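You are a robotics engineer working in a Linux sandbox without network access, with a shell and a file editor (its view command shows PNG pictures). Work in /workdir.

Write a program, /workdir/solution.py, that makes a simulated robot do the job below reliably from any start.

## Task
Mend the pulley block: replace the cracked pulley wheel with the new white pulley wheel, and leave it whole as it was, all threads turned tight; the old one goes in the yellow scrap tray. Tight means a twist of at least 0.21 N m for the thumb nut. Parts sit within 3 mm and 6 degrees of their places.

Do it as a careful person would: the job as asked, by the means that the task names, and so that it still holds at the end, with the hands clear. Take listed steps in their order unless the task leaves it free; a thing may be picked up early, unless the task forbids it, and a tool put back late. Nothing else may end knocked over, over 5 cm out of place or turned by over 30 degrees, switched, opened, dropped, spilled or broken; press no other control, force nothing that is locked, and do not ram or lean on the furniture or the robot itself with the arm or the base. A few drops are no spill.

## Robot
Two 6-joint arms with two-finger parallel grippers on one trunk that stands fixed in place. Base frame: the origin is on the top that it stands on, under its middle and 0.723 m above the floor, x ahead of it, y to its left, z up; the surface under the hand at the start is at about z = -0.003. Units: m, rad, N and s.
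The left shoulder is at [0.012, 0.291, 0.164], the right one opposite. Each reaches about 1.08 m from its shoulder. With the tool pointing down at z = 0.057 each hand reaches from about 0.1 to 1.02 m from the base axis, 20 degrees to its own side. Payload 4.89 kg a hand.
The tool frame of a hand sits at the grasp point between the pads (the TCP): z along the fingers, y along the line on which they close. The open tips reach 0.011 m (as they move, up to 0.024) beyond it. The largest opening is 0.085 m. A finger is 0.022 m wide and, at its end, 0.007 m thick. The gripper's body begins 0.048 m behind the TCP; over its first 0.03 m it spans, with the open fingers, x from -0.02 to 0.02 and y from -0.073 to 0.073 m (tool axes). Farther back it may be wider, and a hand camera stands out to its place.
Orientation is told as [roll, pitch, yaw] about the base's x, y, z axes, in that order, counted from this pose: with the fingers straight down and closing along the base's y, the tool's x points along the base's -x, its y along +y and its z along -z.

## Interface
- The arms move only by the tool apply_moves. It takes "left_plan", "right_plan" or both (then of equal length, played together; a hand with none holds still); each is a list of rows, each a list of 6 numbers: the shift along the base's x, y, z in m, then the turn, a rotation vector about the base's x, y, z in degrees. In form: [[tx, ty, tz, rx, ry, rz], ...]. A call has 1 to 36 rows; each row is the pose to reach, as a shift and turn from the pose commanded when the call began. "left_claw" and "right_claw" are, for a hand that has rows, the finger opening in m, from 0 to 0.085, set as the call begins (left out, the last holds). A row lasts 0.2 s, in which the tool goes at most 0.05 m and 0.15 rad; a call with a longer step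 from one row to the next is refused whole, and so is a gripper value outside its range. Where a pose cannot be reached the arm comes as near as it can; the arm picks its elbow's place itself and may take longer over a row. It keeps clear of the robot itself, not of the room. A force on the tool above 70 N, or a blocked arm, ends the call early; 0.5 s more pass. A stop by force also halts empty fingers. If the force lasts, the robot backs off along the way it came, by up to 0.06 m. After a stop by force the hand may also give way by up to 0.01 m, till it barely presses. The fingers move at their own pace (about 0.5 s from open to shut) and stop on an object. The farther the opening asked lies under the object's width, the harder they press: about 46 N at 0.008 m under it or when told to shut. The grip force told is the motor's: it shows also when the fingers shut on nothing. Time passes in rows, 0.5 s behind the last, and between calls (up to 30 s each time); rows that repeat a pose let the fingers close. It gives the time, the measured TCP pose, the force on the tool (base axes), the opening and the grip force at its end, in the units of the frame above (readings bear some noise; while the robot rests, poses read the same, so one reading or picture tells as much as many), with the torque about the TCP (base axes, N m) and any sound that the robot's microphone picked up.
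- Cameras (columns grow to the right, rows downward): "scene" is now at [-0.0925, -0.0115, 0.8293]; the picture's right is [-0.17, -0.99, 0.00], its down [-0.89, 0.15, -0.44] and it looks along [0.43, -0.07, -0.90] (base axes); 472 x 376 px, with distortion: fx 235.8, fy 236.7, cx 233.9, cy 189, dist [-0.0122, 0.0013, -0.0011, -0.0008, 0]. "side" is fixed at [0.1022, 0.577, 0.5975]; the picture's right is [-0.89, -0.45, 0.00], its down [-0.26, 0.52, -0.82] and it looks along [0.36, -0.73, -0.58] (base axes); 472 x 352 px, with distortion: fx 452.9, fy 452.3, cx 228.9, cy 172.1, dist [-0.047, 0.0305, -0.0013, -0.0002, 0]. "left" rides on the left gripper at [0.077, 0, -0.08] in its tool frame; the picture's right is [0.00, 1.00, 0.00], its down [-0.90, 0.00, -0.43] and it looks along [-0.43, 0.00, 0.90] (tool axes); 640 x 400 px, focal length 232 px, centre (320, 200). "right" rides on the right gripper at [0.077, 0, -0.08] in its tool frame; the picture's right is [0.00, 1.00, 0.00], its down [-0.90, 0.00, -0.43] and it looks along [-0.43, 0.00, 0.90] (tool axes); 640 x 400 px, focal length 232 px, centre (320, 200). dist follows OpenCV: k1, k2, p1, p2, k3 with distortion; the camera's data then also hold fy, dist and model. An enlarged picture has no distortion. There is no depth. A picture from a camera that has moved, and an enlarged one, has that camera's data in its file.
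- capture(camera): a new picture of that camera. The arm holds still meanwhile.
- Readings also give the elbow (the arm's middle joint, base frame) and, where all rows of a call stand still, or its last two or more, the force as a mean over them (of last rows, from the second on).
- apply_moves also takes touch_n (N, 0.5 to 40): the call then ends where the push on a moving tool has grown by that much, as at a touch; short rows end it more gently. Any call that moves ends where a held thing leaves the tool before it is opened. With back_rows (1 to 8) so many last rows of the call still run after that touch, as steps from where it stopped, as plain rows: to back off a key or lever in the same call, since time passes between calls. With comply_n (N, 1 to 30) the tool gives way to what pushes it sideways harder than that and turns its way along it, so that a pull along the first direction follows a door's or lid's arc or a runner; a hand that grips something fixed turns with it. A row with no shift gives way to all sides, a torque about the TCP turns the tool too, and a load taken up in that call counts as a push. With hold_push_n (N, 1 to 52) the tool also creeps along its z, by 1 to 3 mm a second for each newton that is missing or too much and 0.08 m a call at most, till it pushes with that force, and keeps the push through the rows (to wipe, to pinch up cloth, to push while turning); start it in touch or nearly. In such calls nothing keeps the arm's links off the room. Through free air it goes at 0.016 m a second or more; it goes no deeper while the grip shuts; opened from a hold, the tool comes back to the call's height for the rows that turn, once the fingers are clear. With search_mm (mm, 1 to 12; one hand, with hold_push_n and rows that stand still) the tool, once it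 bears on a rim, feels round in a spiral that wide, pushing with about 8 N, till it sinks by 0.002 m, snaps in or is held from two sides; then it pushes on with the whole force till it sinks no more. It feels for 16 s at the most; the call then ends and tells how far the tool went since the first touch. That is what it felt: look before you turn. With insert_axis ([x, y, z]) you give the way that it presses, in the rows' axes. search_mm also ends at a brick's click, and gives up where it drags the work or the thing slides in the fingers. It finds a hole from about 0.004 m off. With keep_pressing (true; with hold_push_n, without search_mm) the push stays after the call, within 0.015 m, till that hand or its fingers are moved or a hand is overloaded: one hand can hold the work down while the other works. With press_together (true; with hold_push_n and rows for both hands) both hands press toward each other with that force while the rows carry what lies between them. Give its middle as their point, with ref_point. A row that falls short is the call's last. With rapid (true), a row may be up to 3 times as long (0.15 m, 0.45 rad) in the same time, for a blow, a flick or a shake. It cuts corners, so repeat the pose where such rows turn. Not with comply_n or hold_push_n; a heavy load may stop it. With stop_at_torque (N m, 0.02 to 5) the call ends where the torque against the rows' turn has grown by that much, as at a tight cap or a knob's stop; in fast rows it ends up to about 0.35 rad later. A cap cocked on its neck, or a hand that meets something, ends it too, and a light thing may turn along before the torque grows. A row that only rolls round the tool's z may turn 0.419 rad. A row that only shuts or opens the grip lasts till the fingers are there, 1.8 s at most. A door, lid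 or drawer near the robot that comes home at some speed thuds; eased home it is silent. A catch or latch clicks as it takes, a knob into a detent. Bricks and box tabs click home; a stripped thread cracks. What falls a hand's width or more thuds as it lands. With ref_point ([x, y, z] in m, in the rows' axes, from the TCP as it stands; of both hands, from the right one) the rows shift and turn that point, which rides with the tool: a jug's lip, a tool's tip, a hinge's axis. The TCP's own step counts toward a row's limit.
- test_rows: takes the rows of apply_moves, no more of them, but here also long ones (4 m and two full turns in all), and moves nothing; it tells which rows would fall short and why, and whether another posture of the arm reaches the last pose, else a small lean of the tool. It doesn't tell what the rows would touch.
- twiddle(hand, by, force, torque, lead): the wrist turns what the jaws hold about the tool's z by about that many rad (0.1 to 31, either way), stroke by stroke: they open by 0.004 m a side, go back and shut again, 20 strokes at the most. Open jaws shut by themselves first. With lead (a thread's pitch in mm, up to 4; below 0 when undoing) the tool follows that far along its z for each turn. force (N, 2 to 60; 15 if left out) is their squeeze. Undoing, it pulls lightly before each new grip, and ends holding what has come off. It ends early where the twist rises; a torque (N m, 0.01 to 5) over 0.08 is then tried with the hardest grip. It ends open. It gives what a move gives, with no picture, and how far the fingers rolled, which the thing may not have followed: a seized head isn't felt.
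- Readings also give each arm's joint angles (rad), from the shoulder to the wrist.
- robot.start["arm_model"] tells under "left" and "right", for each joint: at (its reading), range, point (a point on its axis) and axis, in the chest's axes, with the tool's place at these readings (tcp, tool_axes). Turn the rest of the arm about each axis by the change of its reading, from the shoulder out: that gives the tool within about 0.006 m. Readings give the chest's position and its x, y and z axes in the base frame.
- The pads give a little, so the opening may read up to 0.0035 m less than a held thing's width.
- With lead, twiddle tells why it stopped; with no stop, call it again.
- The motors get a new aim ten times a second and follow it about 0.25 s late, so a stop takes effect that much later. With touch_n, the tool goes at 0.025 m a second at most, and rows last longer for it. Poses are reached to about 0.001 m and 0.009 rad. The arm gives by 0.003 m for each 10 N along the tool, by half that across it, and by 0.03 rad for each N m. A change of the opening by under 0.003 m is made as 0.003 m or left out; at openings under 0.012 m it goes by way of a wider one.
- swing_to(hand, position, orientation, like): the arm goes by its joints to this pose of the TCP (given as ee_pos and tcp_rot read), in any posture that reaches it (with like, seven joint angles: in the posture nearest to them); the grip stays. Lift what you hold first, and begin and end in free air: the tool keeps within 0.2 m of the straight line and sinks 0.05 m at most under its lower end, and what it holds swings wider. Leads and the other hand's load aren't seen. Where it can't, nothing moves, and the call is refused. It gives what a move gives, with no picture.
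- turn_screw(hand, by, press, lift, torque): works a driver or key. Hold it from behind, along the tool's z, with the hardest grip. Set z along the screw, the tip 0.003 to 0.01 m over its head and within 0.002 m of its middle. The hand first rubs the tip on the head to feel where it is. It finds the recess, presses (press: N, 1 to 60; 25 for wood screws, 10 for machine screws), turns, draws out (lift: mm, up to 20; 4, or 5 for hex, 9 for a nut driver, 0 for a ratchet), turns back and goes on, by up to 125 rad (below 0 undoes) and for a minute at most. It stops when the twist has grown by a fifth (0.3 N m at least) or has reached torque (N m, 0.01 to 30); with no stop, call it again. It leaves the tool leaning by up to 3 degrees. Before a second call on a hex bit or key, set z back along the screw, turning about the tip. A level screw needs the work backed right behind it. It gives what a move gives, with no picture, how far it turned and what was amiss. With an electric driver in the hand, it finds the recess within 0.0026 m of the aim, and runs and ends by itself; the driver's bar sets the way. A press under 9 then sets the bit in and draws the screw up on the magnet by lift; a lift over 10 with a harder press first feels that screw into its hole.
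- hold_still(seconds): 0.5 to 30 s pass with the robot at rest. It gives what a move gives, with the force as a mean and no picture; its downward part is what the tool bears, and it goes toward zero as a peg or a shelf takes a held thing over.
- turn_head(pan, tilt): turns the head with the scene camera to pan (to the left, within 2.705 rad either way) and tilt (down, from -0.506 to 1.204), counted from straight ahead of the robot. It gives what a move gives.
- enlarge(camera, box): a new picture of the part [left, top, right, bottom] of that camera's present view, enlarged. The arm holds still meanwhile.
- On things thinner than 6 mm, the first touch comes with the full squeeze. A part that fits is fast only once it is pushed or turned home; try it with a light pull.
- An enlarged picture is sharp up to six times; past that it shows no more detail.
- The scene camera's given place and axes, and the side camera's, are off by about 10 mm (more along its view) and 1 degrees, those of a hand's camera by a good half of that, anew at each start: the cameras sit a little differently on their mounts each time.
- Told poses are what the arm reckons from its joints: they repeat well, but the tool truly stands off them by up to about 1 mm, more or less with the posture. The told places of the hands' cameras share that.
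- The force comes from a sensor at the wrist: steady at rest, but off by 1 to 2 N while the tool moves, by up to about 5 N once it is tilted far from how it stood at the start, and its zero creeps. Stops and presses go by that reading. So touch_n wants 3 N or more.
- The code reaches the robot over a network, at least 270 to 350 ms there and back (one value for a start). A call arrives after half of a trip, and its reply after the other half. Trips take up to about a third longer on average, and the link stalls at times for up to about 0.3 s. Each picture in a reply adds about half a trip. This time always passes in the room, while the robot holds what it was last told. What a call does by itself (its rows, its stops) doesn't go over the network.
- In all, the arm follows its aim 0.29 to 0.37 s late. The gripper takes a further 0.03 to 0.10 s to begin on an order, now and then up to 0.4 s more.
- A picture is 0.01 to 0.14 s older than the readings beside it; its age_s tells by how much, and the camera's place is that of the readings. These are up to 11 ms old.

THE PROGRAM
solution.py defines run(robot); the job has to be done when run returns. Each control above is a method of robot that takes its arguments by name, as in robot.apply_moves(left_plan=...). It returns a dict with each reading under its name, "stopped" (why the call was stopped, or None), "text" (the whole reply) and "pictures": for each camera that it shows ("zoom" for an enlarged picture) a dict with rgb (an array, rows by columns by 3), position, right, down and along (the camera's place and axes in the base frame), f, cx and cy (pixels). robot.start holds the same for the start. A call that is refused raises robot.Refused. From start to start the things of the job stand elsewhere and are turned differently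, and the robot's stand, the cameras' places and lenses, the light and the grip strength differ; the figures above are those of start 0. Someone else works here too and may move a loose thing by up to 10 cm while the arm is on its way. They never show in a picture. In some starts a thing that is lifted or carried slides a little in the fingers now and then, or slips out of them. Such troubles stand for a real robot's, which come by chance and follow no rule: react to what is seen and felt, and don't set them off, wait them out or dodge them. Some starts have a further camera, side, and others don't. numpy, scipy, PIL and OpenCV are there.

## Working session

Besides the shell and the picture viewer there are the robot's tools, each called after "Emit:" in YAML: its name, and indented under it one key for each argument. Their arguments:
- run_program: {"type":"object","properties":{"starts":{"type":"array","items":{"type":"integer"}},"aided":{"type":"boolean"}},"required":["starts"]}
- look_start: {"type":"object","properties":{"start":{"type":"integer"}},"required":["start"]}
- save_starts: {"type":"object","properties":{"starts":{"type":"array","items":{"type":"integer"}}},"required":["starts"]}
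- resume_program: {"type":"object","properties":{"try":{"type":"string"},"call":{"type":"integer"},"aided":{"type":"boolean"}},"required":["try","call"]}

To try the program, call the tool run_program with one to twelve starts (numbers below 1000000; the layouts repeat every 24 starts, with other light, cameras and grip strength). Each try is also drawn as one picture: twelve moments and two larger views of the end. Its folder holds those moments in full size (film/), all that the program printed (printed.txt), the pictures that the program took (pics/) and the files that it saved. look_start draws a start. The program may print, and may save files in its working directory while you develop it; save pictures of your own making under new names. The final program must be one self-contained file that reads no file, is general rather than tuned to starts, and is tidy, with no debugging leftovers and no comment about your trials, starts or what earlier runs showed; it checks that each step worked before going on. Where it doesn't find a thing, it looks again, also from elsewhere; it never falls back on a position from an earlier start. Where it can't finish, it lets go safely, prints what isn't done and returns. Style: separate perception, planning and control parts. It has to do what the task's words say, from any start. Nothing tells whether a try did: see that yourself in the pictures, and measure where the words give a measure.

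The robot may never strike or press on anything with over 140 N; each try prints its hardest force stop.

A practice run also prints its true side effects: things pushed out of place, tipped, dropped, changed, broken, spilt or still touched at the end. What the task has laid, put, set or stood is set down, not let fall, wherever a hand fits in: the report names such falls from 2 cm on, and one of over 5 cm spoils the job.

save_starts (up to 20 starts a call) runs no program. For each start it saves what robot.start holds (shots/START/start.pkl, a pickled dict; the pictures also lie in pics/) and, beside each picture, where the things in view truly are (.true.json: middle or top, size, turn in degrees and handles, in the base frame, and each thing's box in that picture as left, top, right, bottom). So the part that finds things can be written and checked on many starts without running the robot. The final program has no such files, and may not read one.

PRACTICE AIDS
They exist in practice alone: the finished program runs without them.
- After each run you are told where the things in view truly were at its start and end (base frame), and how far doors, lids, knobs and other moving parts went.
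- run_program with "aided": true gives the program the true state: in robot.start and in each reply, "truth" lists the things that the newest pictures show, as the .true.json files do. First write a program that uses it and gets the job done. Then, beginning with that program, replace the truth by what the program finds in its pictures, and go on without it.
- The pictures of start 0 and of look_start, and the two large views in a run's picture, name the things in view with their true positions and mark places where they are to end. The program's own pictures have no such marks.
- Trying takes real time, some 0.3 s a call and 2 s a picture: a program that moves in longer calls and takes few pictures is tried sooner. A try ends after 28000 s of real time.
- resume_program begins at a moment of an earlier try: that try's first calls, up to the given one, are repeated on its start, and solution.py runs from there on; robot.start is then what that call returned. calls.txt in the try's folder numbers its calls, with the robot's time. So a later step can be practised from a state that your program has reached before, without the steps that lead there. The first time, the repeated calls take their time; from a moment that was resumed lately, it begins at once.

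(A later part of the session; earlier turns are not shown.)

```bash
        return hand.at_height(max(hand.p[2] + 0.04, self.block.p[2] + HOVER))

    def travel(self, target):
        """Go to a pose over the work, with the fingers wide open if they are empty."""
        self.arm.move(target, claw=None if self.held else OPEN)

    def go_over(self, hands):
        """Hover over the first of these hand poses that is in reach, and return that one."""
        for retry in (False, True):
            if retry and hands:
                self.make_room()
            for hand in hands:
                hover = self.hover(hand)
                if self.arm.reaches(hover, hover.p[2] - hand.p[2]):
                    self.travel(hover)
                    return hand
        raise Setback("the hand has no room at a place it has to reach")

    def make_room(self):
        """Send the idle arm to its other place, with the working hand out of its way."""
        self.travel(self.block @ Pose((-STUD_AT, 0.04, HOVER)))
        self.idle_arm.change_place()

    # ---- finding the block and calibrating on it

    def set_up(self):
        for arm, side in ((self.idle_arm, 1), (self.arm, -1)):
            aside = Pose(np.array(IdleArm.WAY_UP[0]) * (1, side, 1))
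            arm.move(arm.pose.at_height(aside.p[2]))
            arm.move(aside, claw=OPEN)
        for rough in self._rough_sightings():
            if rough and self._calibrate(rough):
                self._feel_height()
                return
        raise GiveUp("the pulley block was not found")

    def _rough_sightings(self):
        for view in head_views(self.robot):
            yield find_block(view, Pose((0.4, 0, 0)), (0.35, 0.45))
        for pose in sweep_poses():
            if self.arm.reaches(pose):
                self.travel(pose)
                yield find_block(self.camera.wide(), pose.at_height(0), (0.3, 0.3))

    def _calibrate(self, block):
        """Look at the block from all round and calibrate on it.  Tells whether that worked."""
        self.camera.correction, self.camera.balance = Pose(), 1.0
        overhead = block.at_height(self.arm.pose.p[2])
        if not self.arm.reaches(overhead):
            return False
        self.travel(overhead)
        board = (block @ Pose((0, BOARD_AT, 0)))(level_grid(0.17, 0.14, cell=0.01))
        view = self.camera.wide()
        self.camera.balance = white_balance(view.colours(board)[view.sees(board)], "wood")
        views, sightings = [], []
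        for pose in calibration_poses(block):
            self.travel(pose)
            view = self.camera.wide()
            seen = find_block(view, block, (0.15, 0.1))
            if seen:
                views.append(view)
                sightings.append(seen)
            elif not views:
                break
        if len(views) >= 5:
            self.camera.correction, block, disagreement = calibrate(views, sightings)
            if disagreement < 0.001:
                self.block = block
                return True
        self.travel(overhead)
        return False

    def _feel_height(self):
        """Touch the cover until two touches agree, and correct all heights by that."""
        opening, offsets = 0.012, []
        for side in (1, -1, 1, -1):
            spot = self.block @ Pose((side * 0.027, 0, NUT_SEAT + tip_reach(opening)))
            spot = spot.raised(offsets[-1] if offsets else 0.0)
            if not offsets:
                self.arm.move(self.hover(spot), claw=opening)
            self.arm.move(spot.raised(0.006 if offsets else 0.018), 0.05)
            if not self.arm.feel(spot.raised(-0.02), 0.006, 3.0):
                raise GiveUp("the cover is not where the camera shows it")
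            offsets.append(self.arm.pose.p[2] - tip_reach(opening) - NUT_SEAT - self.block.p[2])
            self.arm.shift(0.006, 0.05)
            if len(offsets) > 1 and abs(offsets[-1] - offsets[-2]) < 0.0015:
                self.block = self.block.raised(np.mean(offsets[-2:]))
                self.camera.raise_by(np.mean(offsets[-2:]))
                self.arm.move(self.hover(self.arm.pose.upright()))
                return
        raise GiveUp("the height of the block could not be felt")

    # ---- looking for things

    def look_at(self, points, level, part=None):
        """A close-up of these points, without the known things that stand above this level."""
        view = self.camera.close_up(points)
        bodies = [pose(corners(kind, 0.001)) for kind, pose in self.others(part)
                  if pose.p[2] > level - 0.003] + pins(self.block, level)
        if self.held:
            bodies.append((view.hand @ self.in_hand)(corners(self.held.kind, 0.002)))
        for body in bodies:
            view.hide(body)
        return view

    def inspect(self, part, guess=None):
        """Look for a part where it is thought to rest.  Tells whether it is there."""
        guess = guess or part.pose
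        view = self.look_at(guess(corners(part.kind, 0.015)), guess.p[2] + part.kind.size[2], part)
        for kind, pose in self.others(part):
            if kind is part.kind:
                view.hide(pose(corners(kind, 0.001)))
        found = find_resting(view, part.kind, guess)
        part.pose = found or part.pose
        return found is not None

    def search(self, part):
        """Look for a part all over the board and around it."""
        board = self.block @ Pose((0, BOARD_AT - 0.07, 0))
        for pose in survey_poses(self.block):
            if self.arm.reaches(pose):
                self.travel(pose)
                for guess in candidates(self.camera.wide(), part.kind, board, (0.4, 0.25), 5):
                    if self.inspect(part, guess):
                        return
        raise GiveUp(f"the {part.name} was not found")

    def approach(self, part, plan):
        """Hover over a part, wherever it is by now.  Returns the hand pose chosen from plan()."""
        for _ in range(4):
            chosen = self.go_over(plan())
            if not self.inspect(part):
                self.search(part)
                continue
            for hand in plan():
                if apart(hand, chosen) < 0.008 and np.linalg.norm(turn_between(hand, chosen)) < 0.1:
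                    return hand
        raise Setback(f"the {part.name} did not stay in one place")

    def locate_block(self):
        """Find the plate anew, as it has some play in its stops."""
        for aside in (0.05, -0.04, 0.08):
            self.travel(self.block @ Pose((0, aside, HOVER)))
            view = self.look_at(self.block(rectangle(PLATE_SIZE) * 1.1),
                                self.block.p[2] + PLATE_SIZE[2])
            found = fit(view, plate_edges, self.block, SLIDE + TURN)
            if found.score > SOUND:
                self.block = found.pose
                return
        raise Setback("the pulley block is not in its stops")

    def check_grip(self):
        """Make sure that the part is still between the fingers."""
        part = self.held
        if abs(self.arm.opening - part.kind.size[1]) > 0.005:
            self.held = None
            raise Setback(f"the {part.name} is not in the fingers")

    def measure_grip(self):
        """See how the held part sits in the fingers by now."""
        self.check_grip()
        kind = self.held.kind
        view = self.camera.close_up((self.arm.pose @ self.in_hand)(corners(kind, 0.008)))
        self.in_hand = find_held(view, kind, self.in_hand) or self.in_hand

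    def is_seated(self, part):
        seat = self.block @ part.seat
        return (self.inspect(part) and np.linalg.norm(part.pose.p - seat.p) < 0.003
                and part.pose.tilt < LEVEL)


class Repair:
    """The handling of single parts, and the order in which the block is mended."""

    ATTEMPTS = 5

    def __init__(self, robot):
        self.bench = Bench(robot)
        self.arm = self.bench.arm
        self.tray = None
        self.to_do = ["find the parts", "take the block apart", "scrap the cracked wheel",
                      "fit the wheels", "fit the cover", "tighten the thumb nuts"]

    def run(self):
        bench = self.bench
        bench.set_up()
        nuts = [bench.add(f"{side} thumb nut", NUT, (x, 0, NUT_SEAT))
                for side, x in (("left", -STUD_AT), ("right", STUD_AT))]
        cover = bench.add("cover", COVER, COVER_SEAT * UP)
        new, self.tray = bench.add("new wheel", WHITE_WHEEL), bench.add("scrap tray", TRAY)
        bench.search(self.tray)
        bench.search(new)
        self.to_do.pop(0)

        for part in nuts + [cover]:
            self.transfer(part, self.park)
        cracked, sound = self.uncover_cracked_wheel()
        self.to_do.pop(0)

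        self.transfer(cracked, self.scrap)
        self.to_do.pop(0)

        new.seat = cracked.seat
        for parts in ([new] + sound, [cover], nuts):
            for part in parts:
                self.transfer(part, self.mount)
            self.to_do.pop(0)

    def uncover_cracked_wheel(self):
        """Park a sound wheel that lies on the cracked one.  Returns that and what was parked."""
        bench, parked = self.bench, []
        for seat in (UPPER_SEAT, LOWER_SEAT):
            wheel = bench.add("wheel", BLUE_WHEEL, seat * UP)
            if self.identify(wheel) is BROWN_WHEEL:
                wheel.name = "cracked wheel"
                return wheel, parked
            self.transfer(wheel, self.park)
            parked.append(wheel)
        raise GiveUp("no cracked wheel was found")

    def identify(self, wheel):
        """Find out which kind the topmost wheel on the axle is."""
        for turn in (0, np.pi / 2, -np.pi / 2):
            self.bench.travel(self.bench.block.raised(HOVER).turned(turn))
            for wheel.kind in (BLUE_WHEEL, BROWN_WHEEL):
                if self.bench.inspect(wheel):
                    return wheel.kind
        raise GiveUp("a wheel on the axle was not recognised")

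    def transfer(self, part, put):
        """Take a part and put it somewhere, starting afresh after each setback."""
        for attempt in range(1, self.ATTEMPTS + 1):
            try:
                if self.bench.held and attempt % 2:
                    self.park(part)
                if not self.bench.held:
                    self.take(part)
                put(part)
                return
            except Setback as setback:
                if attempt == self.ATTEMPTS:
                    raise
                print(f"Trying again: {setback}.")
                self.back_off()

    # ---- taking

    def take(self, part):
        bench, arm, kind = self.bench, self.arm, part.kind
        hand = bench.approach(part, lambda: grip_poses(part, bench.obstacles(part), bench.block))
        in_hand = hand.inverse() @ part.pose
        arm.move(Pose(np.r_[hand.p[:2], arm.pose.p[2]], hand.R), claw=approach_opening(kind))
        if arm.feel(hand) and arm.pose.p[2] > hand.p[2] + 0.004:
            raise Setback(f"the fingers met something on their way to the {part.name}")
        expected = part.pose
        if not bench.inspect(part) or apart(part.pose, expected) > 0.004:
            raise Setback(f"the {part.name} has moved")
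        arm.move(Pose(np.r_[(hand.p + part.pose.p - expected.p)[:2], arm.pose.p[2]], hand.R), 0.02)

        empty_load = arm.load
        if kind is NUT and min(apart(part.pose, seat) for seat in nut_seats(bench.block)) < 0.004:
            self.thread().undo()
        arm.grip(kind.size[1] - 0.012)
        bench.held = part
        bench.in_hand = in_hand @ Pose().turned(-in_hand.yaw) if kind.is_round else in_hand
        bench.check_grip()
        self.lift(empty_load)
        bench.measure_grip()
        if bench.idle_arm.is_raised:
            bench.make_room()

    def lift(self, empty_load):
        """Draw the held part up, slowly as long as it may be on a stud or the axle."""
        bench, arm = self.bench, self.arm
        start = arm.pose
        underside = (start @ bench.in_hand).p[2] - bench.block.p[2]
        on_block = apart(start, bench.block) < STUD_AT + 0.005
        arm.shift(max(pin_top(bench.held.kind) - underside, 0) + 0.003 if on_block else 0.01, 0.02)
        bench.check_grip()
        if arm.load - empty_load > 4.0:
            arm.feel(start, 0.01, 10.0)
            name = bench.held.name
            self.let_go()
            raise Setback(f"the {name} is caught on something")
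        self.rise()

    def thread(self):
        return Thread(self.arm, self.bench.block.p[2] + NUT_SEAT + grip_height(NUT))

    # ---- putting down

    def park(self, part):
        """Stand the held part on a bare spot of the board."""
        bench, taken = self.bench, []
        for _ in range(4):
            hand = bench.go_over(parking_poses(part.kind, bench.in_hand,
                                               bench.obstacles(part) + taken, bench.block))
            spot = hand @ bench.in_hand
            around = level_grid(part.kind.size[0] / 2 + 0.005, part.kind.size[1] / 2 + 0.015)
            around = spot(around.reshape(-1, 3))
            view = bench.look_at(around, spot.p[2] + 0.01)
            if is_bare(view, around):
                break
            taken.append((part.kind, spot))
        self.set_down(part, spot)

    def scrap(self, part):
        """Stand the held part in the scrap tray."""
        bench = self.bench
        hand = bench.approach(self.tray, lambda: tray_poses(
            self.tray, part.kind, bench.in_hand, bench.obstacles(part), bench.block))
        self.set_down(part, hand @ bench.in_hand)
        if outline_distance(TRAY, self.tray.pose.inverse()(part.pose.p)) > -WHEEL_RADIUS:
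            raise Setback(f"the {part.name} is not in the tray")

    def set_down(self, part, spot):
        """Lower the held part onto this spot until it bears, let go, and see that it stays."""
        bench, arm = self.bench, self.arm
        bench.measure_grip()
        hand = spot @ bench.in_hand.inverse()
        touched = arm.feel(hand.raised(0.01)) or arm.feel(hand.raised(-0.006), 0.008)
        bench.measure_grip()
        if not touched or (arm.pose @ bench.in_hand).p[2] > spot.p[2] + 0.005:
            raise Setback(f"the {part.name} found no footing")
        self.let_go()
        if not bench.inspect(part):
            bench.search(part)
        if part.pose.tilt > LEVEL:
            raise Setback(f"the {part.name} does not lie flat")

    def mount(self, part):
        """Put the held part on its studs or its axle, and screw it tight if it is a nut."""
        bench, arm = self.bench, self.arm
        bench.locate_block()
        seat = bench.block @ part.seat
        rest = seat.raised(THREAD_LENGTH if part.kind is NUT else 0.0)
        entry = seat.at_height(bench.block.p[2] + pin_top(part.kind))
        bench.travel((seat @ bench.in_hand.inverse()).at_height(bench.block.p[2] + HOVER))
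        for gap in (0.012, 0.003):
            bench.measure_grip()
            if arm.feel(entry.raised(gap) @ bench.in_hand.inverse(), 0.0125):
                break
        if not self.slide_home(rest):
            arm.feel_for_hole()
            if not self.slide_home(rest):
                raise Setback(f"the {part.name} did not go on")
        if part.kind is NUT:
            bench.held, part.pose = None, rest
            self.thread().run_down()
            part.pose = seat
            print(f"The {part.name} is tightened to {self.thread().tighten():.2f} N m.")
        self.let_go()
        part.pose = seat
        if not bench.is_seated(part):
            raise Setback(f"the {part.name} is not on its seat")

    def slide_home(self, rest):
        """Lower the held part until it bears.  Tells whether it has got down to rest."""
        bench, arm = self.bench, self.arm
        drop = (arm.pose @ bench.in_hand).p[2] - rest.p[2]
        touched = arm.feel(arm.pose.raised(-drop - 0.006), 0.0125, 5.0)
        bench.measure_grip()
        return touched and abs((arm.pose @ bench.in_hand).p[2] - rest.p[2]) < 0.003

    # ---- getting clear

    def let_go(self):
        """Open the fingers a little, rise, and open them fully for a clear view."""
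        bench, arm = self.bench, self.arm
        if bench.held:
            bench.held.pose = (arm.pose @ bench.in_hand).upright()
            bench.held = None
        arm.grip(min(arm.opening + 0.012, OPEN))
        self.rise()
        arm.grip(OPEN)

    def rise(self):
        self.arm.shift(max(self.bench.block.p[2] + HOVER - self.arm.pose.p[2], 0.0), 0.08)

    def back_off(self):
        """Get up into free air, with the part if the fingers still have it."""
        bench, arm = self.bench, self.arm
        arm.shift(0.0, 0.1)
        if bench.held and abs(arm.opening - bench.held.kind.size[1]) < 0.005:
            self.rise()
        else:
            bench.held = None
            self.let_go()

    def withdraw(self):
        """Put down what the hand still holds, and take the hand well clear."""
        bench = self.bench
        if bench.block:
            self.back_off()
            if bench.held:
                self.park(bench.held)
            self.arm.shift(0.12, 0.2)


def run(robot):
    repair = Repair(robot)
    try:
        repair.run()
        print("The pulley block is mended.")
    except (Setback, GiveUp, robot.Refused) as reason:
        print(f"Stopped, because {reason}. Not done: {', '.join(repair.to_do)}.")
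    try:
        repair.withdraw()
    except (Setback, GiveUp, robot.Refused) as reason:
        print(f"The hand could not be taken clear, because {reason}.")
EOF
python3 - <<'EOF'
s=open('/workdir/src/c_find.py').read()
s=s.replace('def candidates(','''def is_bare(view, points):
    """Whether the view shows nothing but wood, lit or in shadow, at these points."""
    colours = view.colours(points[view.sees(points)])
    return len(colours) == 0 or np.mean(has_hue(colours, "wood") | has_hue(colours, "brown")) > 0.95


def candidates(''')
open('/workdir/src/c_find.py','w').write(s)
EOF
cat > src/z_dev.py <<'EOF'


# ---- dev only
import pickle, re, traceback, time as _time
_log = open("log.txt", "w", buffering=1)
_state = dict(n=0, pic=0, truth=None, t=0)
def _mm(x): return " ".join(f"{v*1000:.1f}" for v in x)
def _p(P): return "None" if P is None else f"({_mm(P.p)} y{np.degrees(P.yaw):.1f} t{np.degrees(P.tilt):.1f})"
def _say(*a): print(f"[{_state['n']} {_state['t']:.0f}s]", *a, file=_log)
class _Proxy:
    def __init__(s, robot): s._r = robot; s.start = robot.start; s.Refused = robot.Refused
    def __getattr__(s, name):
        def call(**kw):
            _state["n"] += 1
            try: r = getattr(s._r, name)(**kw)
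            except s.Refused as e: _say("REFUSED", name, e); raise
            _state["t"] = r.get("time_s", _state["t"])
            if name in ("capture", "enlarge"):
                pic = dict(list(r["pictures"].values())[0]); _state["truth"] = r.get("truth")
                pic["rgb"] = cv2.imencode(".png", pic["rgb"])[1]
                pickle.dump((pic, _state.get("move"), r.get("truth")), open(f"v{_state['n']:04d}.pkl", "wb"))
            elif name == "test_rows":
                if "fall short" in r["text"]: _say("  test", r["text"][:160].replace("\n", " "))
            elif "left_ee_pos" in r:
                _state["move"] = {k: v for k, v in r.items() if k.startswith("left")}
                extra = [l[:130] for l in r["text"].split("\n") if not l.startswith(("left_", "right_", "chest", "head", "time_s")) and "joints allow" not in l]
                plan = kw.get("left_plan") or kw.get("right_plan") or [[0] * 6]
                opts = {k: v for k, v in kw.items() if not k.endswith("plan")}
                _say("  mv", "R" if "right_plan" in kw else "", len(plan), _mm(plan[-1][:3]), np.round(plan[-1][3:], 1).tolist(), opts, "->", _mm(r["left_ee_pos"]), r["left_tcp_rot"], "F", r["left_force"], "Mz", r["left_moment"][2], "w", r["left_grip_width"], r["left_grasp_force"], extra or "")
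            return r
        return call
def _wrap(owner, name, show):
    f = getattr(owner, name) if not isinstance(owner, dict) else owner[name]
    def g(*a, **k):
        if show is None: _say("STEP", name, *[x.name for x in a if isinstance(x, Part)])
        try: r = f(*a, **k)
        except (Setback, GiveUp) as e:
            if show is None: _say("SETBACK in", name, e)
            raise
        if show: _say(name, show(a, r))
        return r
    if isinstance(owner, dict): owner[name] = g
    else: setattr(owner, name, g)
def _err(pose, size):
    if not _state["truth"] or pose is None: return ""
    c = pose((0, 0, size / 2)); t = min((t for t in _state["truth"] if "centre" in t), key=lambda t: np.linalg.norm(t["centre"] - c))
    return f"err {_mm(c - t['centre'])} {t['name']} tilt {t.get('tilt')}"
_G = globals()
_wrap(_G, "best_fit", lambda a, r: f"{a[1].hue} {a[1].size[0]} n{len(a[2])} f{len(a[3])} {_p(r.pose)} s{r.score:.2f} v{r.share:.2f} {_err(r.pose, a[1].size[2])}")
_wrap(_G, "find_held", lambda a, r: _p(r))
_wrap(_G, "is_bare", lambda a, r: r)
_wrap(_G, "find_block", lambda a, r: _p(r))
_wrap(_G, "calibrate", lambda a, r: f"{_mm(r[0].p)} {_p(r[1])} gap {r[2]*1000:.2f}")
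_wrap(Bench, "locate_block", lambda a, r: _p(a[0].block) + _err(a[0].block, 0.005))
def _dump(a, r):
    b = a[0]; pickle.dump((b.camera.correction.p, b.camera.correction.R, b.block.p, b.block.R, b.camera.balance), open("cal.pkl", "wb")); return _p(b.block)
_wrap(Bench, "set_up", _dump)
_wrap(Thread, "tighten", lambda a, r: r)
for _n in ("take", "park", "scrap", "mount", "back_off", "withdraw"): _wrap(Repair, _n, None)
for _n in ("search", "make_room"): _wrap(Bench, _n, None)
_wrap(Arm, "feel_for_hole", None)
_run = run
def run(robot):
    t = _time.time()
    try: _run(_Proxy(robot))
    except Exception: print(traceback.format_exc()[-900:]); _say(traceback.format_exc())
    print("sim", _state["t"], "real", round(_time.time() - t))
EOF
cat > build.sh <<'EOF'
#!/bin/bash
cd /workdir
cat src/[a-f]_*.py > solution.py
for x in "$@"; do cat src/$x.py >> solution.py; done
python3 -m pyflakes solution.py 2>/dev/null; python3 -c "import ast;ast.parse(open('solution.py').read())"; wc -l solution.py
EOF
chmod +x build.sh; ./build.sh z_dev; df -h /workdir | tail -1; du -sh runs
```

```text
1472 solution.py
/dev/vda        252G  2.6G   79G   4% /
1.2G	runs
```

Emit:
run_program:
  starts: [1,5,17]
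  aided: true

```text
start 1: the program ran to its end; ended at 852 s after 448 calls; force stops 0; side effects: none; picture: runs/010_start1/film.png
truly, at the start (base frame, m): pulley wheel middle [0.382, -0.113, 0.015], turned -70.0 degrees; pulley wheel middle [0.322, 0.06, 0.04], turned -92.0 degrees; pulley cover middle [0.322, 0.06, 0.056], turned -92.0 degrees; distance sleeve middle [0.324, 0.122, 0.03], turned -92.0 degrees; thumb nut middle [0.324, 0.122, 0.07], turned -92.0 degrees; thumb nut middle [0.319, -0.002, 0.07], turned -92.0 degrees; cracked pulley wheel middle [0.322, 0.06, 0.02], turned -92.0 degrees; yellow scrap tray top [0.457, 0.19, 0.009], turned -92.0 degrees; napkin middle [0.607, 0.387, 0.012], its own corners [[0.64, 0.357, 0.001], [0.543, 0.347, -0.004], [0.545, 0.433, 0.039], [0.648, 0.383, -0.004]], 25% lying open; face cloth middle [0.464, 0.4, 0.02], its own corners [[0.484, 0.347, 0.024], [0.43, 0.398, -0.002], [0.449, 0.337, 0.002], [0.57, 0.406, -0.002]], 24% lying open; orange sock middle [0.545, -0.275, 0.014], its own corners (two of the hem, then the upper outer ends) [[0.461, -0.312, 0.005], [0.559, -0.301, 0.022], [0.542, -0.286, 0.001], [0.556, -0.231, 0.001]], the middle of its top edge [0.553, -0.223, 0.026], 38% lying open; pulley block leaflet middle [0.661, 0.047, 0.128], turned -92.0 degrees; sock tray middle [0.529, -0.273, 0.008], turned -92.0 degrees; scrap tray middle [0.457, 0.19, 0.017], turned -92.0 degrees; orange sock middle [0.305, -0.293, 0.024], its own corners (two of the hem, then the upper outer ends) [[0.272, -0.341, 0.005], [0.34, -0.257, 0.004], [0.304, -0.235, 0.001], [0.357, -0.261, 0.01]], the middle of its top edge [0.33, -0.327, 0.027], 28% lying open; tea towel middle [0.307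, 0.397, 0.014], its own corners [[0.33, 0.442, 0.028], [0.271, 0.422, -0.004], [0.2, 0.335, 0.012], [0.37, 0.311, -0.004]], 22% lying open
truly, at the end (base frame, m): pulley wheel middle [0.321, 0.061, 0.02], turned -76.0 degrees; pulley wheel middle [0.321, 0.062, 0.04], turned -92.0 degrees; pulley cover middle [0.321, 0.062, 0.056], turned -93.0 degrees; distance sleeve middle [0.324, 0.123, 0.03], turned -92.0 degrees; distance sleeve middle [0.318, -0.001, 0.03], turned -92.0 degrees; thumb nut middle [0.324, 0.123, 0.07], turned -48.0 degrees; thumb nut middle [0.319, -0.001, 0.07], turned -29.0 degrees; cracked pulley wheel middle [0.457, 0.19, 0.019], turned -93.0 degrees; yellow scrap tray top [0.457, 0.19, 0.009], turned -92.0 degrees; pulley plate middle [0.321, 0.061, 0.04], turned -93.0 degrees; pulley block board middle [0.392, 0.058, 0.003], turned -92.0 degrees; scrap tray middle [0.457, 0.19, 0.017], turned -92.0 degrees; orange sock middle [0.305, -0.293, 0.024], its own corners (two of the hem, then the upper outer ends) [[0.272, -0.341, 0.005], [0.34, -0.257, 0.004], [0.304, -0.235, 0.001], [0.357, -0.261, 0.01]], the middle of its top edge [0.33, -0.327, 0.027], 28% lying open; pulley block leaflet middle [0.661, 0.047, 0.128], turned -92.0 degrees; linen tray middle [0.308, -0.29, 0.008], turned -92.0 degrees; orange sock middle [0.545, -0.275, 0.014], its own corners (two of the hem, then the upper outer ends) [[0.461, -0.312, 0.005], [0.559, -0.301, 0.022], [0.542, -0.286, 0.001], [0.556, -0.231, 0.001]], the middle of its top edge [0.553, -0.223, 0.026], 38% lying open
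Trying again: the new wheel did not go on.
The left thumb nut is tightened to 0.50 N m.
The right thumb nut is tightened to 0.34 N m.
The pulley block is mended.
sim 852.1 real 1096

start 5: the program ran to its end; ended at 885 s after 469 calls; force stops 0; side effects: none; picture: runs/010_start5/film.png
truly, at the start (base frame, m): pulley wheel middle [0.178, -0.303, 0.015], turned -131.0 degrees; pulley wheel middle [0.253, -0.12, 0.04], turned -90.0 degrees; pulley cover middle [0.253, -0.12, 0.057], turned -90.0 degrees; distance sleeve middle [0.253, -0.058, 0.031], turned -90.0 degrees; distance sleeve middle [0.253, -0.182, 0.031], turned -90.0 degrees; thumb nut middle [0.253, -0.058, 0.071], turned -90.0 degrees; thumb nut middle [0.253, -0.182, 0.071], turned -90.0 degrees; cracked pulley wheel middle [0.253, -0.12, 0.02], turned -90.0 degrees; yellow scrap tray top [0.382, 0.016, 0.009], turned -90.0 degrees; pulley block leaflet middle [0.593, -0.118, 0.129], turned -90.0 degrees; orange sock middle [0.252, -0.473, 0.025], its own corners (two of the hem, then the upper outer ends) [[0.221, -0.524, 0.006], [0.285, -0.436, 0.004], [0.249, -0.416, 0.002], [0.302, -0.44, 0.011]], the middle of its top edge [0.279, -0.507, 0.028], 28% lying open; orange sock middle [0.491, -0.445, 0.015], its own corners (two of the hem, then the upper outer ends) [[0.408, -0.486, 0.006], [0.506, -0.47, 0.022], [0.488, -0.456, 0.002], [0.5, -0.401, 0.002]], the middle of its top edge [0.497, -0.393, 0.026], 38% lying open; sock tray middle [0.475, -0.444, 0.009], turned -90.0 degrees; linen tray middle [0.255, -0.47, 0.009], turned -90.0 degrees; scrap tray middle [0.382, 0.016, 0.018], turned -90.0 degrees; napkin middle [0.523, 0.219, 0.013], its own corners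 [[0.557, 0.191, 0.002], [0.462, 0.176, -0.003], [0.459, 0.263, 0.04], [0.565, 0.216, -0.003]], 25% lying open
truly, at the end (base frame, m): pulley wheel middle [0.253, -0.12, 0.02], turned -132.0 degrees; pulley wheel middle [0.254, -0.12, 0.04], turned -45.0 degrees; pulley cover middle [0.253, -0.12, 0.057], turned -90.0 degrees; distance sleeve middle [0.254, -0.058, 0.031], turned -90.0 degrees; distance sleeve middle [0.253, -0.182, 0.031], turned -90.0 degrees; thumb nut middle [0.253, -0.058, 0.071], turned 6.0 degrees; thumb nut middle [0.253, -0.182, 0.071], turned -2.0 degrees; cracked pulley wheel middle [0.382, 0.015, 0.019], turned -89.0 degrees; yellow scrap tray top [0.383, 0.016, 0.009], turned -90.0 degrees; pulley plate middle [0.253, -0.12, 0.041], turned -90.0 degrees; pulley block board middle [0.323, -0.12, 0.004], turned -90.0 degrees; scrap tray middle [0.383, 0.016, 0.018], turned -90.0 degrees; orange sock middle [0.491, -0.445, 0.015], its own corners (two of the hem, then the upper outer ends) [[0.408, -0.486, 0.006], [0.506, -0.47, 0.022], [0.488, -0.456, 0.002], [0.5, -0.401, 0.002]], the middle of its top edge [0.497, -0.393, 0.026], 38% lying open; sock tray middle [0.475, -0.444, 0.009], turned -90.0 degrees; orange sock middle [0.252, -0.473, 0.025], its own corners (two of the hem, then the upper outer ends) [[0.221, -0.524, 0.006], [0.285, -0.436, 0.004], [0.249, -0.416, 0.002], [0.302, -0.44, 0.011]], the middle of its top edge [0.279, -0.507, 0.028], 28% lying open; pulley block leaflet middle [0.593, -0.118, 0.129], turned -90.0 degrees
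The left thumb nut is tightened to 0.39 N m.
The right thumb nut is tightened to 0.52 N m.
The pulley block is mended.
sim 885.2 real 1120

start 17: the program ran to its end; ended at 909 s after 449 calls; force stops 0; side effects: none; picture: runs/010_start17/film.png
truly, at the start (base frame, m): pulley wheel middle [0.317, -0.125, 0.01], turned 128.0 degrees; pulley wheel middle [0.287, 0.059, 0.035], turned -89.0 degrees; pulley cover middle [0.287, 0.059, 0.052], turned -89.0 degrees; distance sleeve middle [0.286, 0.121, 0.026], turned -89.0 degrees; distance sleeve middle [0.289, -0.003, 0.026], turned -89.0 degrees; thumb nut middle [0.286, 0.121, 0.066], turned -89.0 degrees; thumb nut middle [0.289, -0.003, 0.066], turned -89.0 degrees; cracked pulley wheel middle [0.287, 0.059, 0.015], turned -89.0 degrees; yellow scrap tray top [0.415, 0.197, 0.004], turned -89.0 degrees; face cloth middle [0.41, 0.406, 0.015], its own corners [[0.433, 0.355, 0.02], [0.376, 0.402, -0.006], [0.399, 0.343, -0.003], [0.516, 0.419, -0.006]], 24% lying open; orange sock middle [0.53, -0.263, 0.01], its own corners (two of the hem, then the upper outer ends) [[0.447, -0.304, 0.001], [0.545, -0.288, 0.018], [0.527, -0.273, -0.003], [0.538, -0.219, -0.003]], the middle of its top edge [0.535, -0.211, 0.022], 38% lying open; scrap tray middle [0.415, 0.197, 0.013], turned -89.0 degrees; napkin middle [0.553, 0.402, 0.008], its own corners [[0.588, 0.374, -0.003], [0.492, 0.358, -0.008], [0.489, 0.444, 0.035], [0.595, 0.4, -0.008]], 25% lying open; sock tray middle [0.513, -0.262, 0.004], turned -89.0 degrees; pulley block leaflet middle [0.627, 0.065, 0.124], turned -89.0 degrees; tea towel middle [0.253, 0.394, 0.01], its own corners [[0.274, 0.441, 0.024], [0.216, 0.417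, -0.008], [0.151, 0.327, 0.008], [0.321, 0.312, -0.008]], 22% lying open
truly, at the end (base frame, m): pulley wheel middle [0.287, 0.057, 0.015], turned 123.0 degrees; pulley wheel middle [0.287, 0.057, 0.035], turned -90.0 degrees; pulley cover middle [0.287, 0.057, 0.052], turned -90.0 degrees; distance sleeve middle [0.286, 0.12, 0.026], turned -89.0 degrees; distance sleeve middle [0.288, -0.004, 0.026], turned -89.0 degrees; thumb nut middle [0.287, 0.12, 0.066], turned -40.0 degrees; thumb nut middle [0.288, -0.004, 0.066], turned -8.0 degrees; cracked pulley wheel middle [0.415, 0.196, 0.014], turned -89.0 degrees; yellow scrap tray top [0.415, 0.196, 0.004], turned -89.0 degrees; pulley plate middle [0.287, 0.058, 0.036], turned -89.0 degrees; pulley block board middle [0.357, 0.06, -0.001], turned -89.0 degrees; scrap tray middle [0.415, 0.196, 0.013], turned -89.0 degrees; orange sock middle [0.291, -0.294, 0.02], its own corners (two of the hem, then the upper outer ends) [[0.26, -0.345, 0.001], [0.323, -0.256, -0.001], [0.287, -0.236, -0.003], [0.341, -0.26, 0.006]], the middle of its top edge [0.318, -0.327, 0.023], 28% lying open; linen tray middle [0.294, -0.291, 0.004], turned -89.0 degrees; pulley block leaflet middle [0.627, 0.065, 0.124], turned -89.0 degrees; orange sock middle [0.53, -0.263, 0.01], its own corners (two of the hem, then the upper outer ends) [[0.447, -0.304, 0.001], [0.545, -0.288, 0.018], [0.527, -0.273, -0.003], [0.538, -0.219, -0.003]], the middle of its top edge [0.535, -0.211, 0.022], 38% lying open
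Trying again: the new wheel has moved.
The left thumb nut is tightened to 0.41 N m.
The right thumb nut is tightened to 0.38 N m.
The pulley block is mended.
sim 909.0 real 1151
```

```bash
cd /workdir && f=runs/010_start1/log.txt; n=$(grep -n "STEP take new" $f | head -1 | cut -d: -f1); sed -n "$n,+62p" $f | sed 's/, /,/g' | cut -c1-230
```

```text
[227 421s] STEP take new wheel
[229 424s]   mv  10 -73.7 -303.8 -0.3 [-0.2,0.1,-0.1] {'left_claw': 0.085} -> 383.1 -113.8 124.3 [0.001,0.003,-1.609] F [-0.2,0.0,0.7] Mz 0.02 w 0.0851 0.3 
[230 424s] best_fit grey 0.05 n3 f2 (382.8 -113.0 4.7 y-92.3 t0.0) s0.97 v1.00 err 0.8 -0.0 -0.3 pulley wheel tilt 0
[231 426s]   mv  3 -0.3 0.8 0.0 [-0.2,0.1,-0.1] {'left_claw': 0.062} -> 383.1 -112.9 124.4 [0.004,-0.005,-1.609] F [0.7,-0.2,0.4] Mz 0.01 w 0.0625 0.1 
[232 431s]   mv  21 -0.3 -0.1 -96.9 [0.3,0.2,-0.1] {'touch_n': 4.0} -> 383.2 -112.9 27.3 [-0.007,0.004,-1.618] F [0.0,-0.2,0.6] Mz 0.02 w 0.0625 0.0 
[233 431s] best_fit grey 0.05 n3 f2 (382.8 -113.2 4.7 y-92.3 t0.0) s0.90 v0.98 err 0.8 -0.2 -0.3 pulley wheel tilt 0
[234 433s]   mv  3 -0.4 -0.3 0.0 [-0.2,-0.4,0.4] {} -> 382.2 -112.9 27.8 [0.003,-0.005,-1.609] F [0.2,0.3,1.0] Mz 0.02 w 0.0625 0.1 
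[235 435s]   mv  1 0.0 0.0 0.0 [0.0,0.0,0.0] {'left_claw': 0.038000000000000006} -> 382.2 -112.8 27.9 [0.003,-0.005,-1.609] F [0.7,-0.1,1.7] Mz 0.02 w 0.0496 36.2 
[236 437s]   mv  5 0.0 0.0 10.0 [0.0,0.0,0.0] {} -> 382.2 -113.1 37.7 [0.003,-0.005,-1.609] F [-0.3,-0.2,-0.2] Mz -0.01 w 0.0496 37.0 
[237 439s]   mv  8 0.0 0.0 87.0 [0.0,0.0,0.0] {} -> 382.4 -113.2 124.7 [0.003,-0.005,-1.609] F [0.1,-0.1,-0.7] Mz 0.01 w 0.0496 37.0 
[238 439s] best_fit grey 0.05 n30 f4 (382.9 -112.9 101.7 y-92.2 t0.4) s1.00 v0.85 err 0.9 0.0 0.7 pulley wheel tilt 0
[238 439s] find_held (-0.0 0.7 -22.7 y0.0 t0.0)
[238 439s] STEP mount new wheel
[239 442s]   mv  7 -10.1 171.9 -0.0 [0.3,0.2,-0.1] {} -> 372.7 58.2 124.5 [-0.005,0.004,-1.609] F [0.3,-0.8,-0.3] Mz 0.01 w 0.0492 35.3 
[240 442s] locate_block (322.8 61.0 4.7 y-92.2 t0.0)err 0.8 0.0 -32.8 pulley plate tilt 0
[241 444s]   mv  4 -50.6 2.8 0.2 [-0.2,-0.3,0.0] {} -> 321.8 61.8 124.8 [0.004,-0.003,-1.609] F [0.6,0.1,0.5] Mz 0.0 w 0.0492 35.7 
[242 444s] best_fit grey 0.05 n30 f4 (322.8 61.7 101.7 y-92.2 t0.5) s0.98 v0.85 err 0.7 -0.4 0.7 pulley wheel tilt 0
[242 444s] find_held (-0.0 0.7 -22.8 y0.0 t0.0)
[243 448s]   mv  13 0.3 -0.8 -29.3 [0.2,0.2,0.0] {'touch_n': 4.0} -> 321.7 60.6 95.5 [0.004,-0.003,-1.609] F [-0.6,-0.1,-0.1] Mz 0.03 w 0.0485 34.2 
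[244 448s] best_fit grey 0.05 n30 f4 (322.5 60.6 72.2 y-92.2 t0.5) s0.97 v0.84 err 0.4 0.6 0.2 pulley wheel tilt 0
[244 448s] find_held (0.0 0.7 -22.9 y0.0 t0.0)
[245 450s]   mv  5 0.4 0.4 -9.0 [0.2,0.2,0.0] {'touch_n': 4.0} -> 323.1 61.4 86.4 [-0.005,0.003,-1.609] F [-0.5,-0.2,0.2] Mz 0.02 w 0.0485 34.0 
[246 456s]   mv  25 0.0 0.0 -59.9 [0.0,0.0,0.0] {'touch_n': 5.0} -> 322.5 60.8 33.2 [-0.005,0.003,-1.609] F [-0.2,-0.7,1.2] Mz 0.02 w 0.0485 34.0 ["stopped in row 24 (left hand): the force on the tool changed by as much as was ask
[247 456s] best_fit grey 0.05 n30 f4 (322.5 56.1 6.2 y-92.2 t2.6) s0.70 v0.85 err 0.6 -4.4 -3.9 pulley wheel tilt 1
[247 456s] find_held (4.8 0.5 -26.6 y0.0 t3.0)
[247 456s] STEP feel_for_hole
[248 474s]   mv  3 0.0 0.0 0.0 [0.0,0.0,0.0] {'hold_push_n': 8,'search_mm': 4,'insert_axis': [0,0,-1]} -> 320.7 60.2 32.6 [0.0,0.006,-1.611] F [6.8,1.7,7.4] Mz 0.01 w 0.0485 34.0 ['the left tool went since the first touch: [-0.001
[249 475s]   mv  2 0.0 0.0 -2.3 [0.0,0.0,0.0] {'touch_n': 5.0} -> 320.7 60.2 32.6 [0.0,0.007,-1.613] F [0.2,-0.3,0.7] Mz 0.0 w 0.0485 33.7 ["stopped in row 2 (left hand): the force on the tool changed by as much as was asked; the 
[250 475s] best_fit grey 0.05 n30 f4 (321.2 55.6 5.7 y-92.4 t3.1) s0.69 v0.85 err 0.2 -3.9 -4.3 pulley wheel tilt 0
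[250 475s] find_held (5.0 0.6 -26.5 y0.0 t3.6)
[250 475s] SETBACK in mount the new wheel did not go on
[250 475s] STEP back_off
[251 478s]   mv  3 0.0 0.0 0.0 [0.0,0.0,0.0] {} -> 320.7 60.2 32.6 [0.0,0.006,-1.613] F [0.3,0.0,0.3] Mz 0.02 w 0.0485 33.7 
[252 480s]   mv  8 0.0 0.0 92.1 [0.0,0.0,0.0] {} -> 320.4 60.6 124.8 [-0.001,0.006,-1.613] F [0.0,0.3,-0.7] Mz 0.0 w 0.0485 33.6 
[252 480s] STEP mount new wheel
[253 482s]   mv  4 52.3 -1.5 -0.1 [-0.3,-0.0,0.2] {} -> 373.2 58.7 124.4 [0.0,-0.004,-1.604] F [-0.7,-0.2,-0.2] Mz 0.01 w 0.0485 34.0 
[254 482s] locate_block (321.8 60.7 4.7 y-92.3 t0.0)err 0.8 0.7 -32.8 pulley plate tilt 0
[255 484s]   mv  4 -51.9 5.4 0.3 [3.8,-0.1,-0.4] {} -> 320.9 64.4 125.2 [0.002,0.068,-1.613] F [0.8,-0.3,0.2] Mz 0.01 w 0.0485 33.6 
[256 484s] best_fit grey 0.05 n30 f4 (321.7 65.8 102.3 y-92.4 t3.9) s1.00 v0.83 err 0.6 0.2 0.3 pulley wheel tilt 3
[256 484s] find_held (0.0 0.6 -22.6 y0.0 t0.0)
[257 488s]   mv  14 0.2 -3.6 -29.9 [-3.9,0.3,0.1] {'touch_n': 4.0} -> 321.1 60.6 94.8 [0.002,-0.002,-1.611] F [0.7,-0.4,-0.2] Mz 0.02 w 0.0485 34.1 
[258 488s] best_fit grey 0.05 n30 f4 (321.7 60.4 72.1 y-92.4 t0.2) s0.96 v0.83 err 0.6 0.4 0.1 pulley wheel tilt 0
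[258 488s] find_held (0.1 0.6 -22.6 y0.0 t0.0)
[259 490s]   mv  5 0.0 0.3 -8.5 [0.1,0.1,-0.0] {'touch_n': 4.0} -> 321.0 60.4 86.8 [0.002,-0.002,-1.611] F [-0.1,0.0,0.3] Mz 0.01 w 0.0485 33.6 
[260 496s]   mv  26 0.0 0.0 -60.5 [0.0,0.0,0.0] {'touch_n': 5.0} -> 321.3 60.7 32.9 [0.002,-0.002,-1.611] F [0.0,-0.3,1.4] Mz 0.04 w 0.0485 32.9 ["stopped in row 24 (left hand): the force on the tool changed by as much as was aske
[261 496s] best_fit grey 0.05 n30 f4 (321.7 56.6 6.6 y-92.3 t2.4) s0.65 v0.85 err 0.7 -3.0 -3.4 pulley wheel tilt 0
[261 496s] find_held (4.1 0.5 -25.9 y-0.0 t2.5)
[262 498s]   mv  1 0.0 0.0 0.0 [0.0,0.0,0.0] {'left_claw': 0.0605} -> 321.3 60.7 32.8 [0.002,-0.002,-1.611] F [-0.2,0.3,0.9] Mz 0.04 w 0.0603 0.1 
[263 501s]   mv  8 0.0 0.0 91.9 [0.0,0.0,0.0] {} -> 321.5 60.8 124.3 [0.002,0.0,-1.611] F [0.4,0.3,0.0] Mz 0.0 w 0.0603 0.2 
[264 502s]   mv  1 0.0 0.0 0.0 [0.0,0.0,0.0] {'left_claw': 0.085} -> 321.6 60.8 124.2 [-0.007,-0.002,-1.611] F [0.2,0.1,0.3] Mz 0.0 w 0.0851 0.0 
[265 502s] best_fit grey 0.05 n2 f2 (321.8 60.6 9.7 y-92.3 t0.0) s0.87 v0.76 err 0.8 0.6 -0.3 pulley wheel tilt 0
[265 502s] STEP take wheel
[267 505s]   mv  6 5.2 144.3 0.5 [0.1,-0.4,0.0] {'left_claw': 0.085} -> 326.9 204.8 124.8 [0.002,-0.002,-1.611] F [-0.1,-0.4,0.7] Mz 0.01 w 0.0851 0.1 
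[268 505s] best_fit blue 0.05 n2 f2 (326.5 205.6 5.1 y-92.2 t0.0) s0.99 v1.00 err 0.5 0.6 0.1 pulley wheel tilt 0
[269 507s]   mv  3 -0.4 0.8 0.0 [0.1,0.1,-0.0] {'left_claw': 0.062} -> 326.7 205.8 124.8 [0.002,0.0,-1.611] F [-0.1,-0.3,0.3] Mz 0.01 w 0.0625 0.0 
[270 512s]   mv  21 -0.2 -0.2 -96.9 [0.0,0.1,-0.0] {'touch_n': 4.0} -> 326.1 205.7 28.2 [0.002,0.0,-1.611] F [-0.3,0.2,0.9] Mz 0.02 w 0.0625 0.0 
[271 512s] best_fit blue 0.05 n2 f2 (326.7 205.5 5.1 y-92.2 t0.0) s0.91 v0.97 err 0.7 0.5 0.1 pulley wheel tilt 0
[272 514s]   mv  3 0.6 -0.2 0.0 [0.0,0.1,-0.0] {} -> 326.9 205.8 28.1 [0.002,0.0,-1.611] F [0.0,0.2,0.9] Mz 0.03 w 0.0625 0.1 
[273 516s]   mv  1 0.0 0.0 0.0 [0.0,0.0,0.0] {'left_claw': 0.038000000000000006} -> 326.9 205.7 28.1 [0.002,0.009,-1.611] F [-0.4,0.3,1.0] Mz 0.03 w 0.05 37.3 
[274 518s]   mv  5 0.0 0.0 10.0 [0.0,0.0,0.0] {} -> 326.9 205.9 38.2 [0.002,0.009,-1.611] F [-0.1,0.3,-0.2] Mz 0.01 w 0.05 37.3 
[275 520s]   mv  8 0.0 0.0 86.5 [0.0,0.0,0.0] {} -> 326.6 205.7 124.5 [-0.003,0.007,-1.611] F [-0.1,-0.2,-0.1] Mz 0.0 w 0.05 37.0 
[276 520s] best_fit blue 0.05 n30 f4 (326.8 205.2 100.8 y-92.3 t0.3) s0.97 v0.85 err 0.8 0.1 -0.2 pulley wheel tilt 0
[276 520s] find_held (1.0 0.7 -23.4 y0.0 t0.0)
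```

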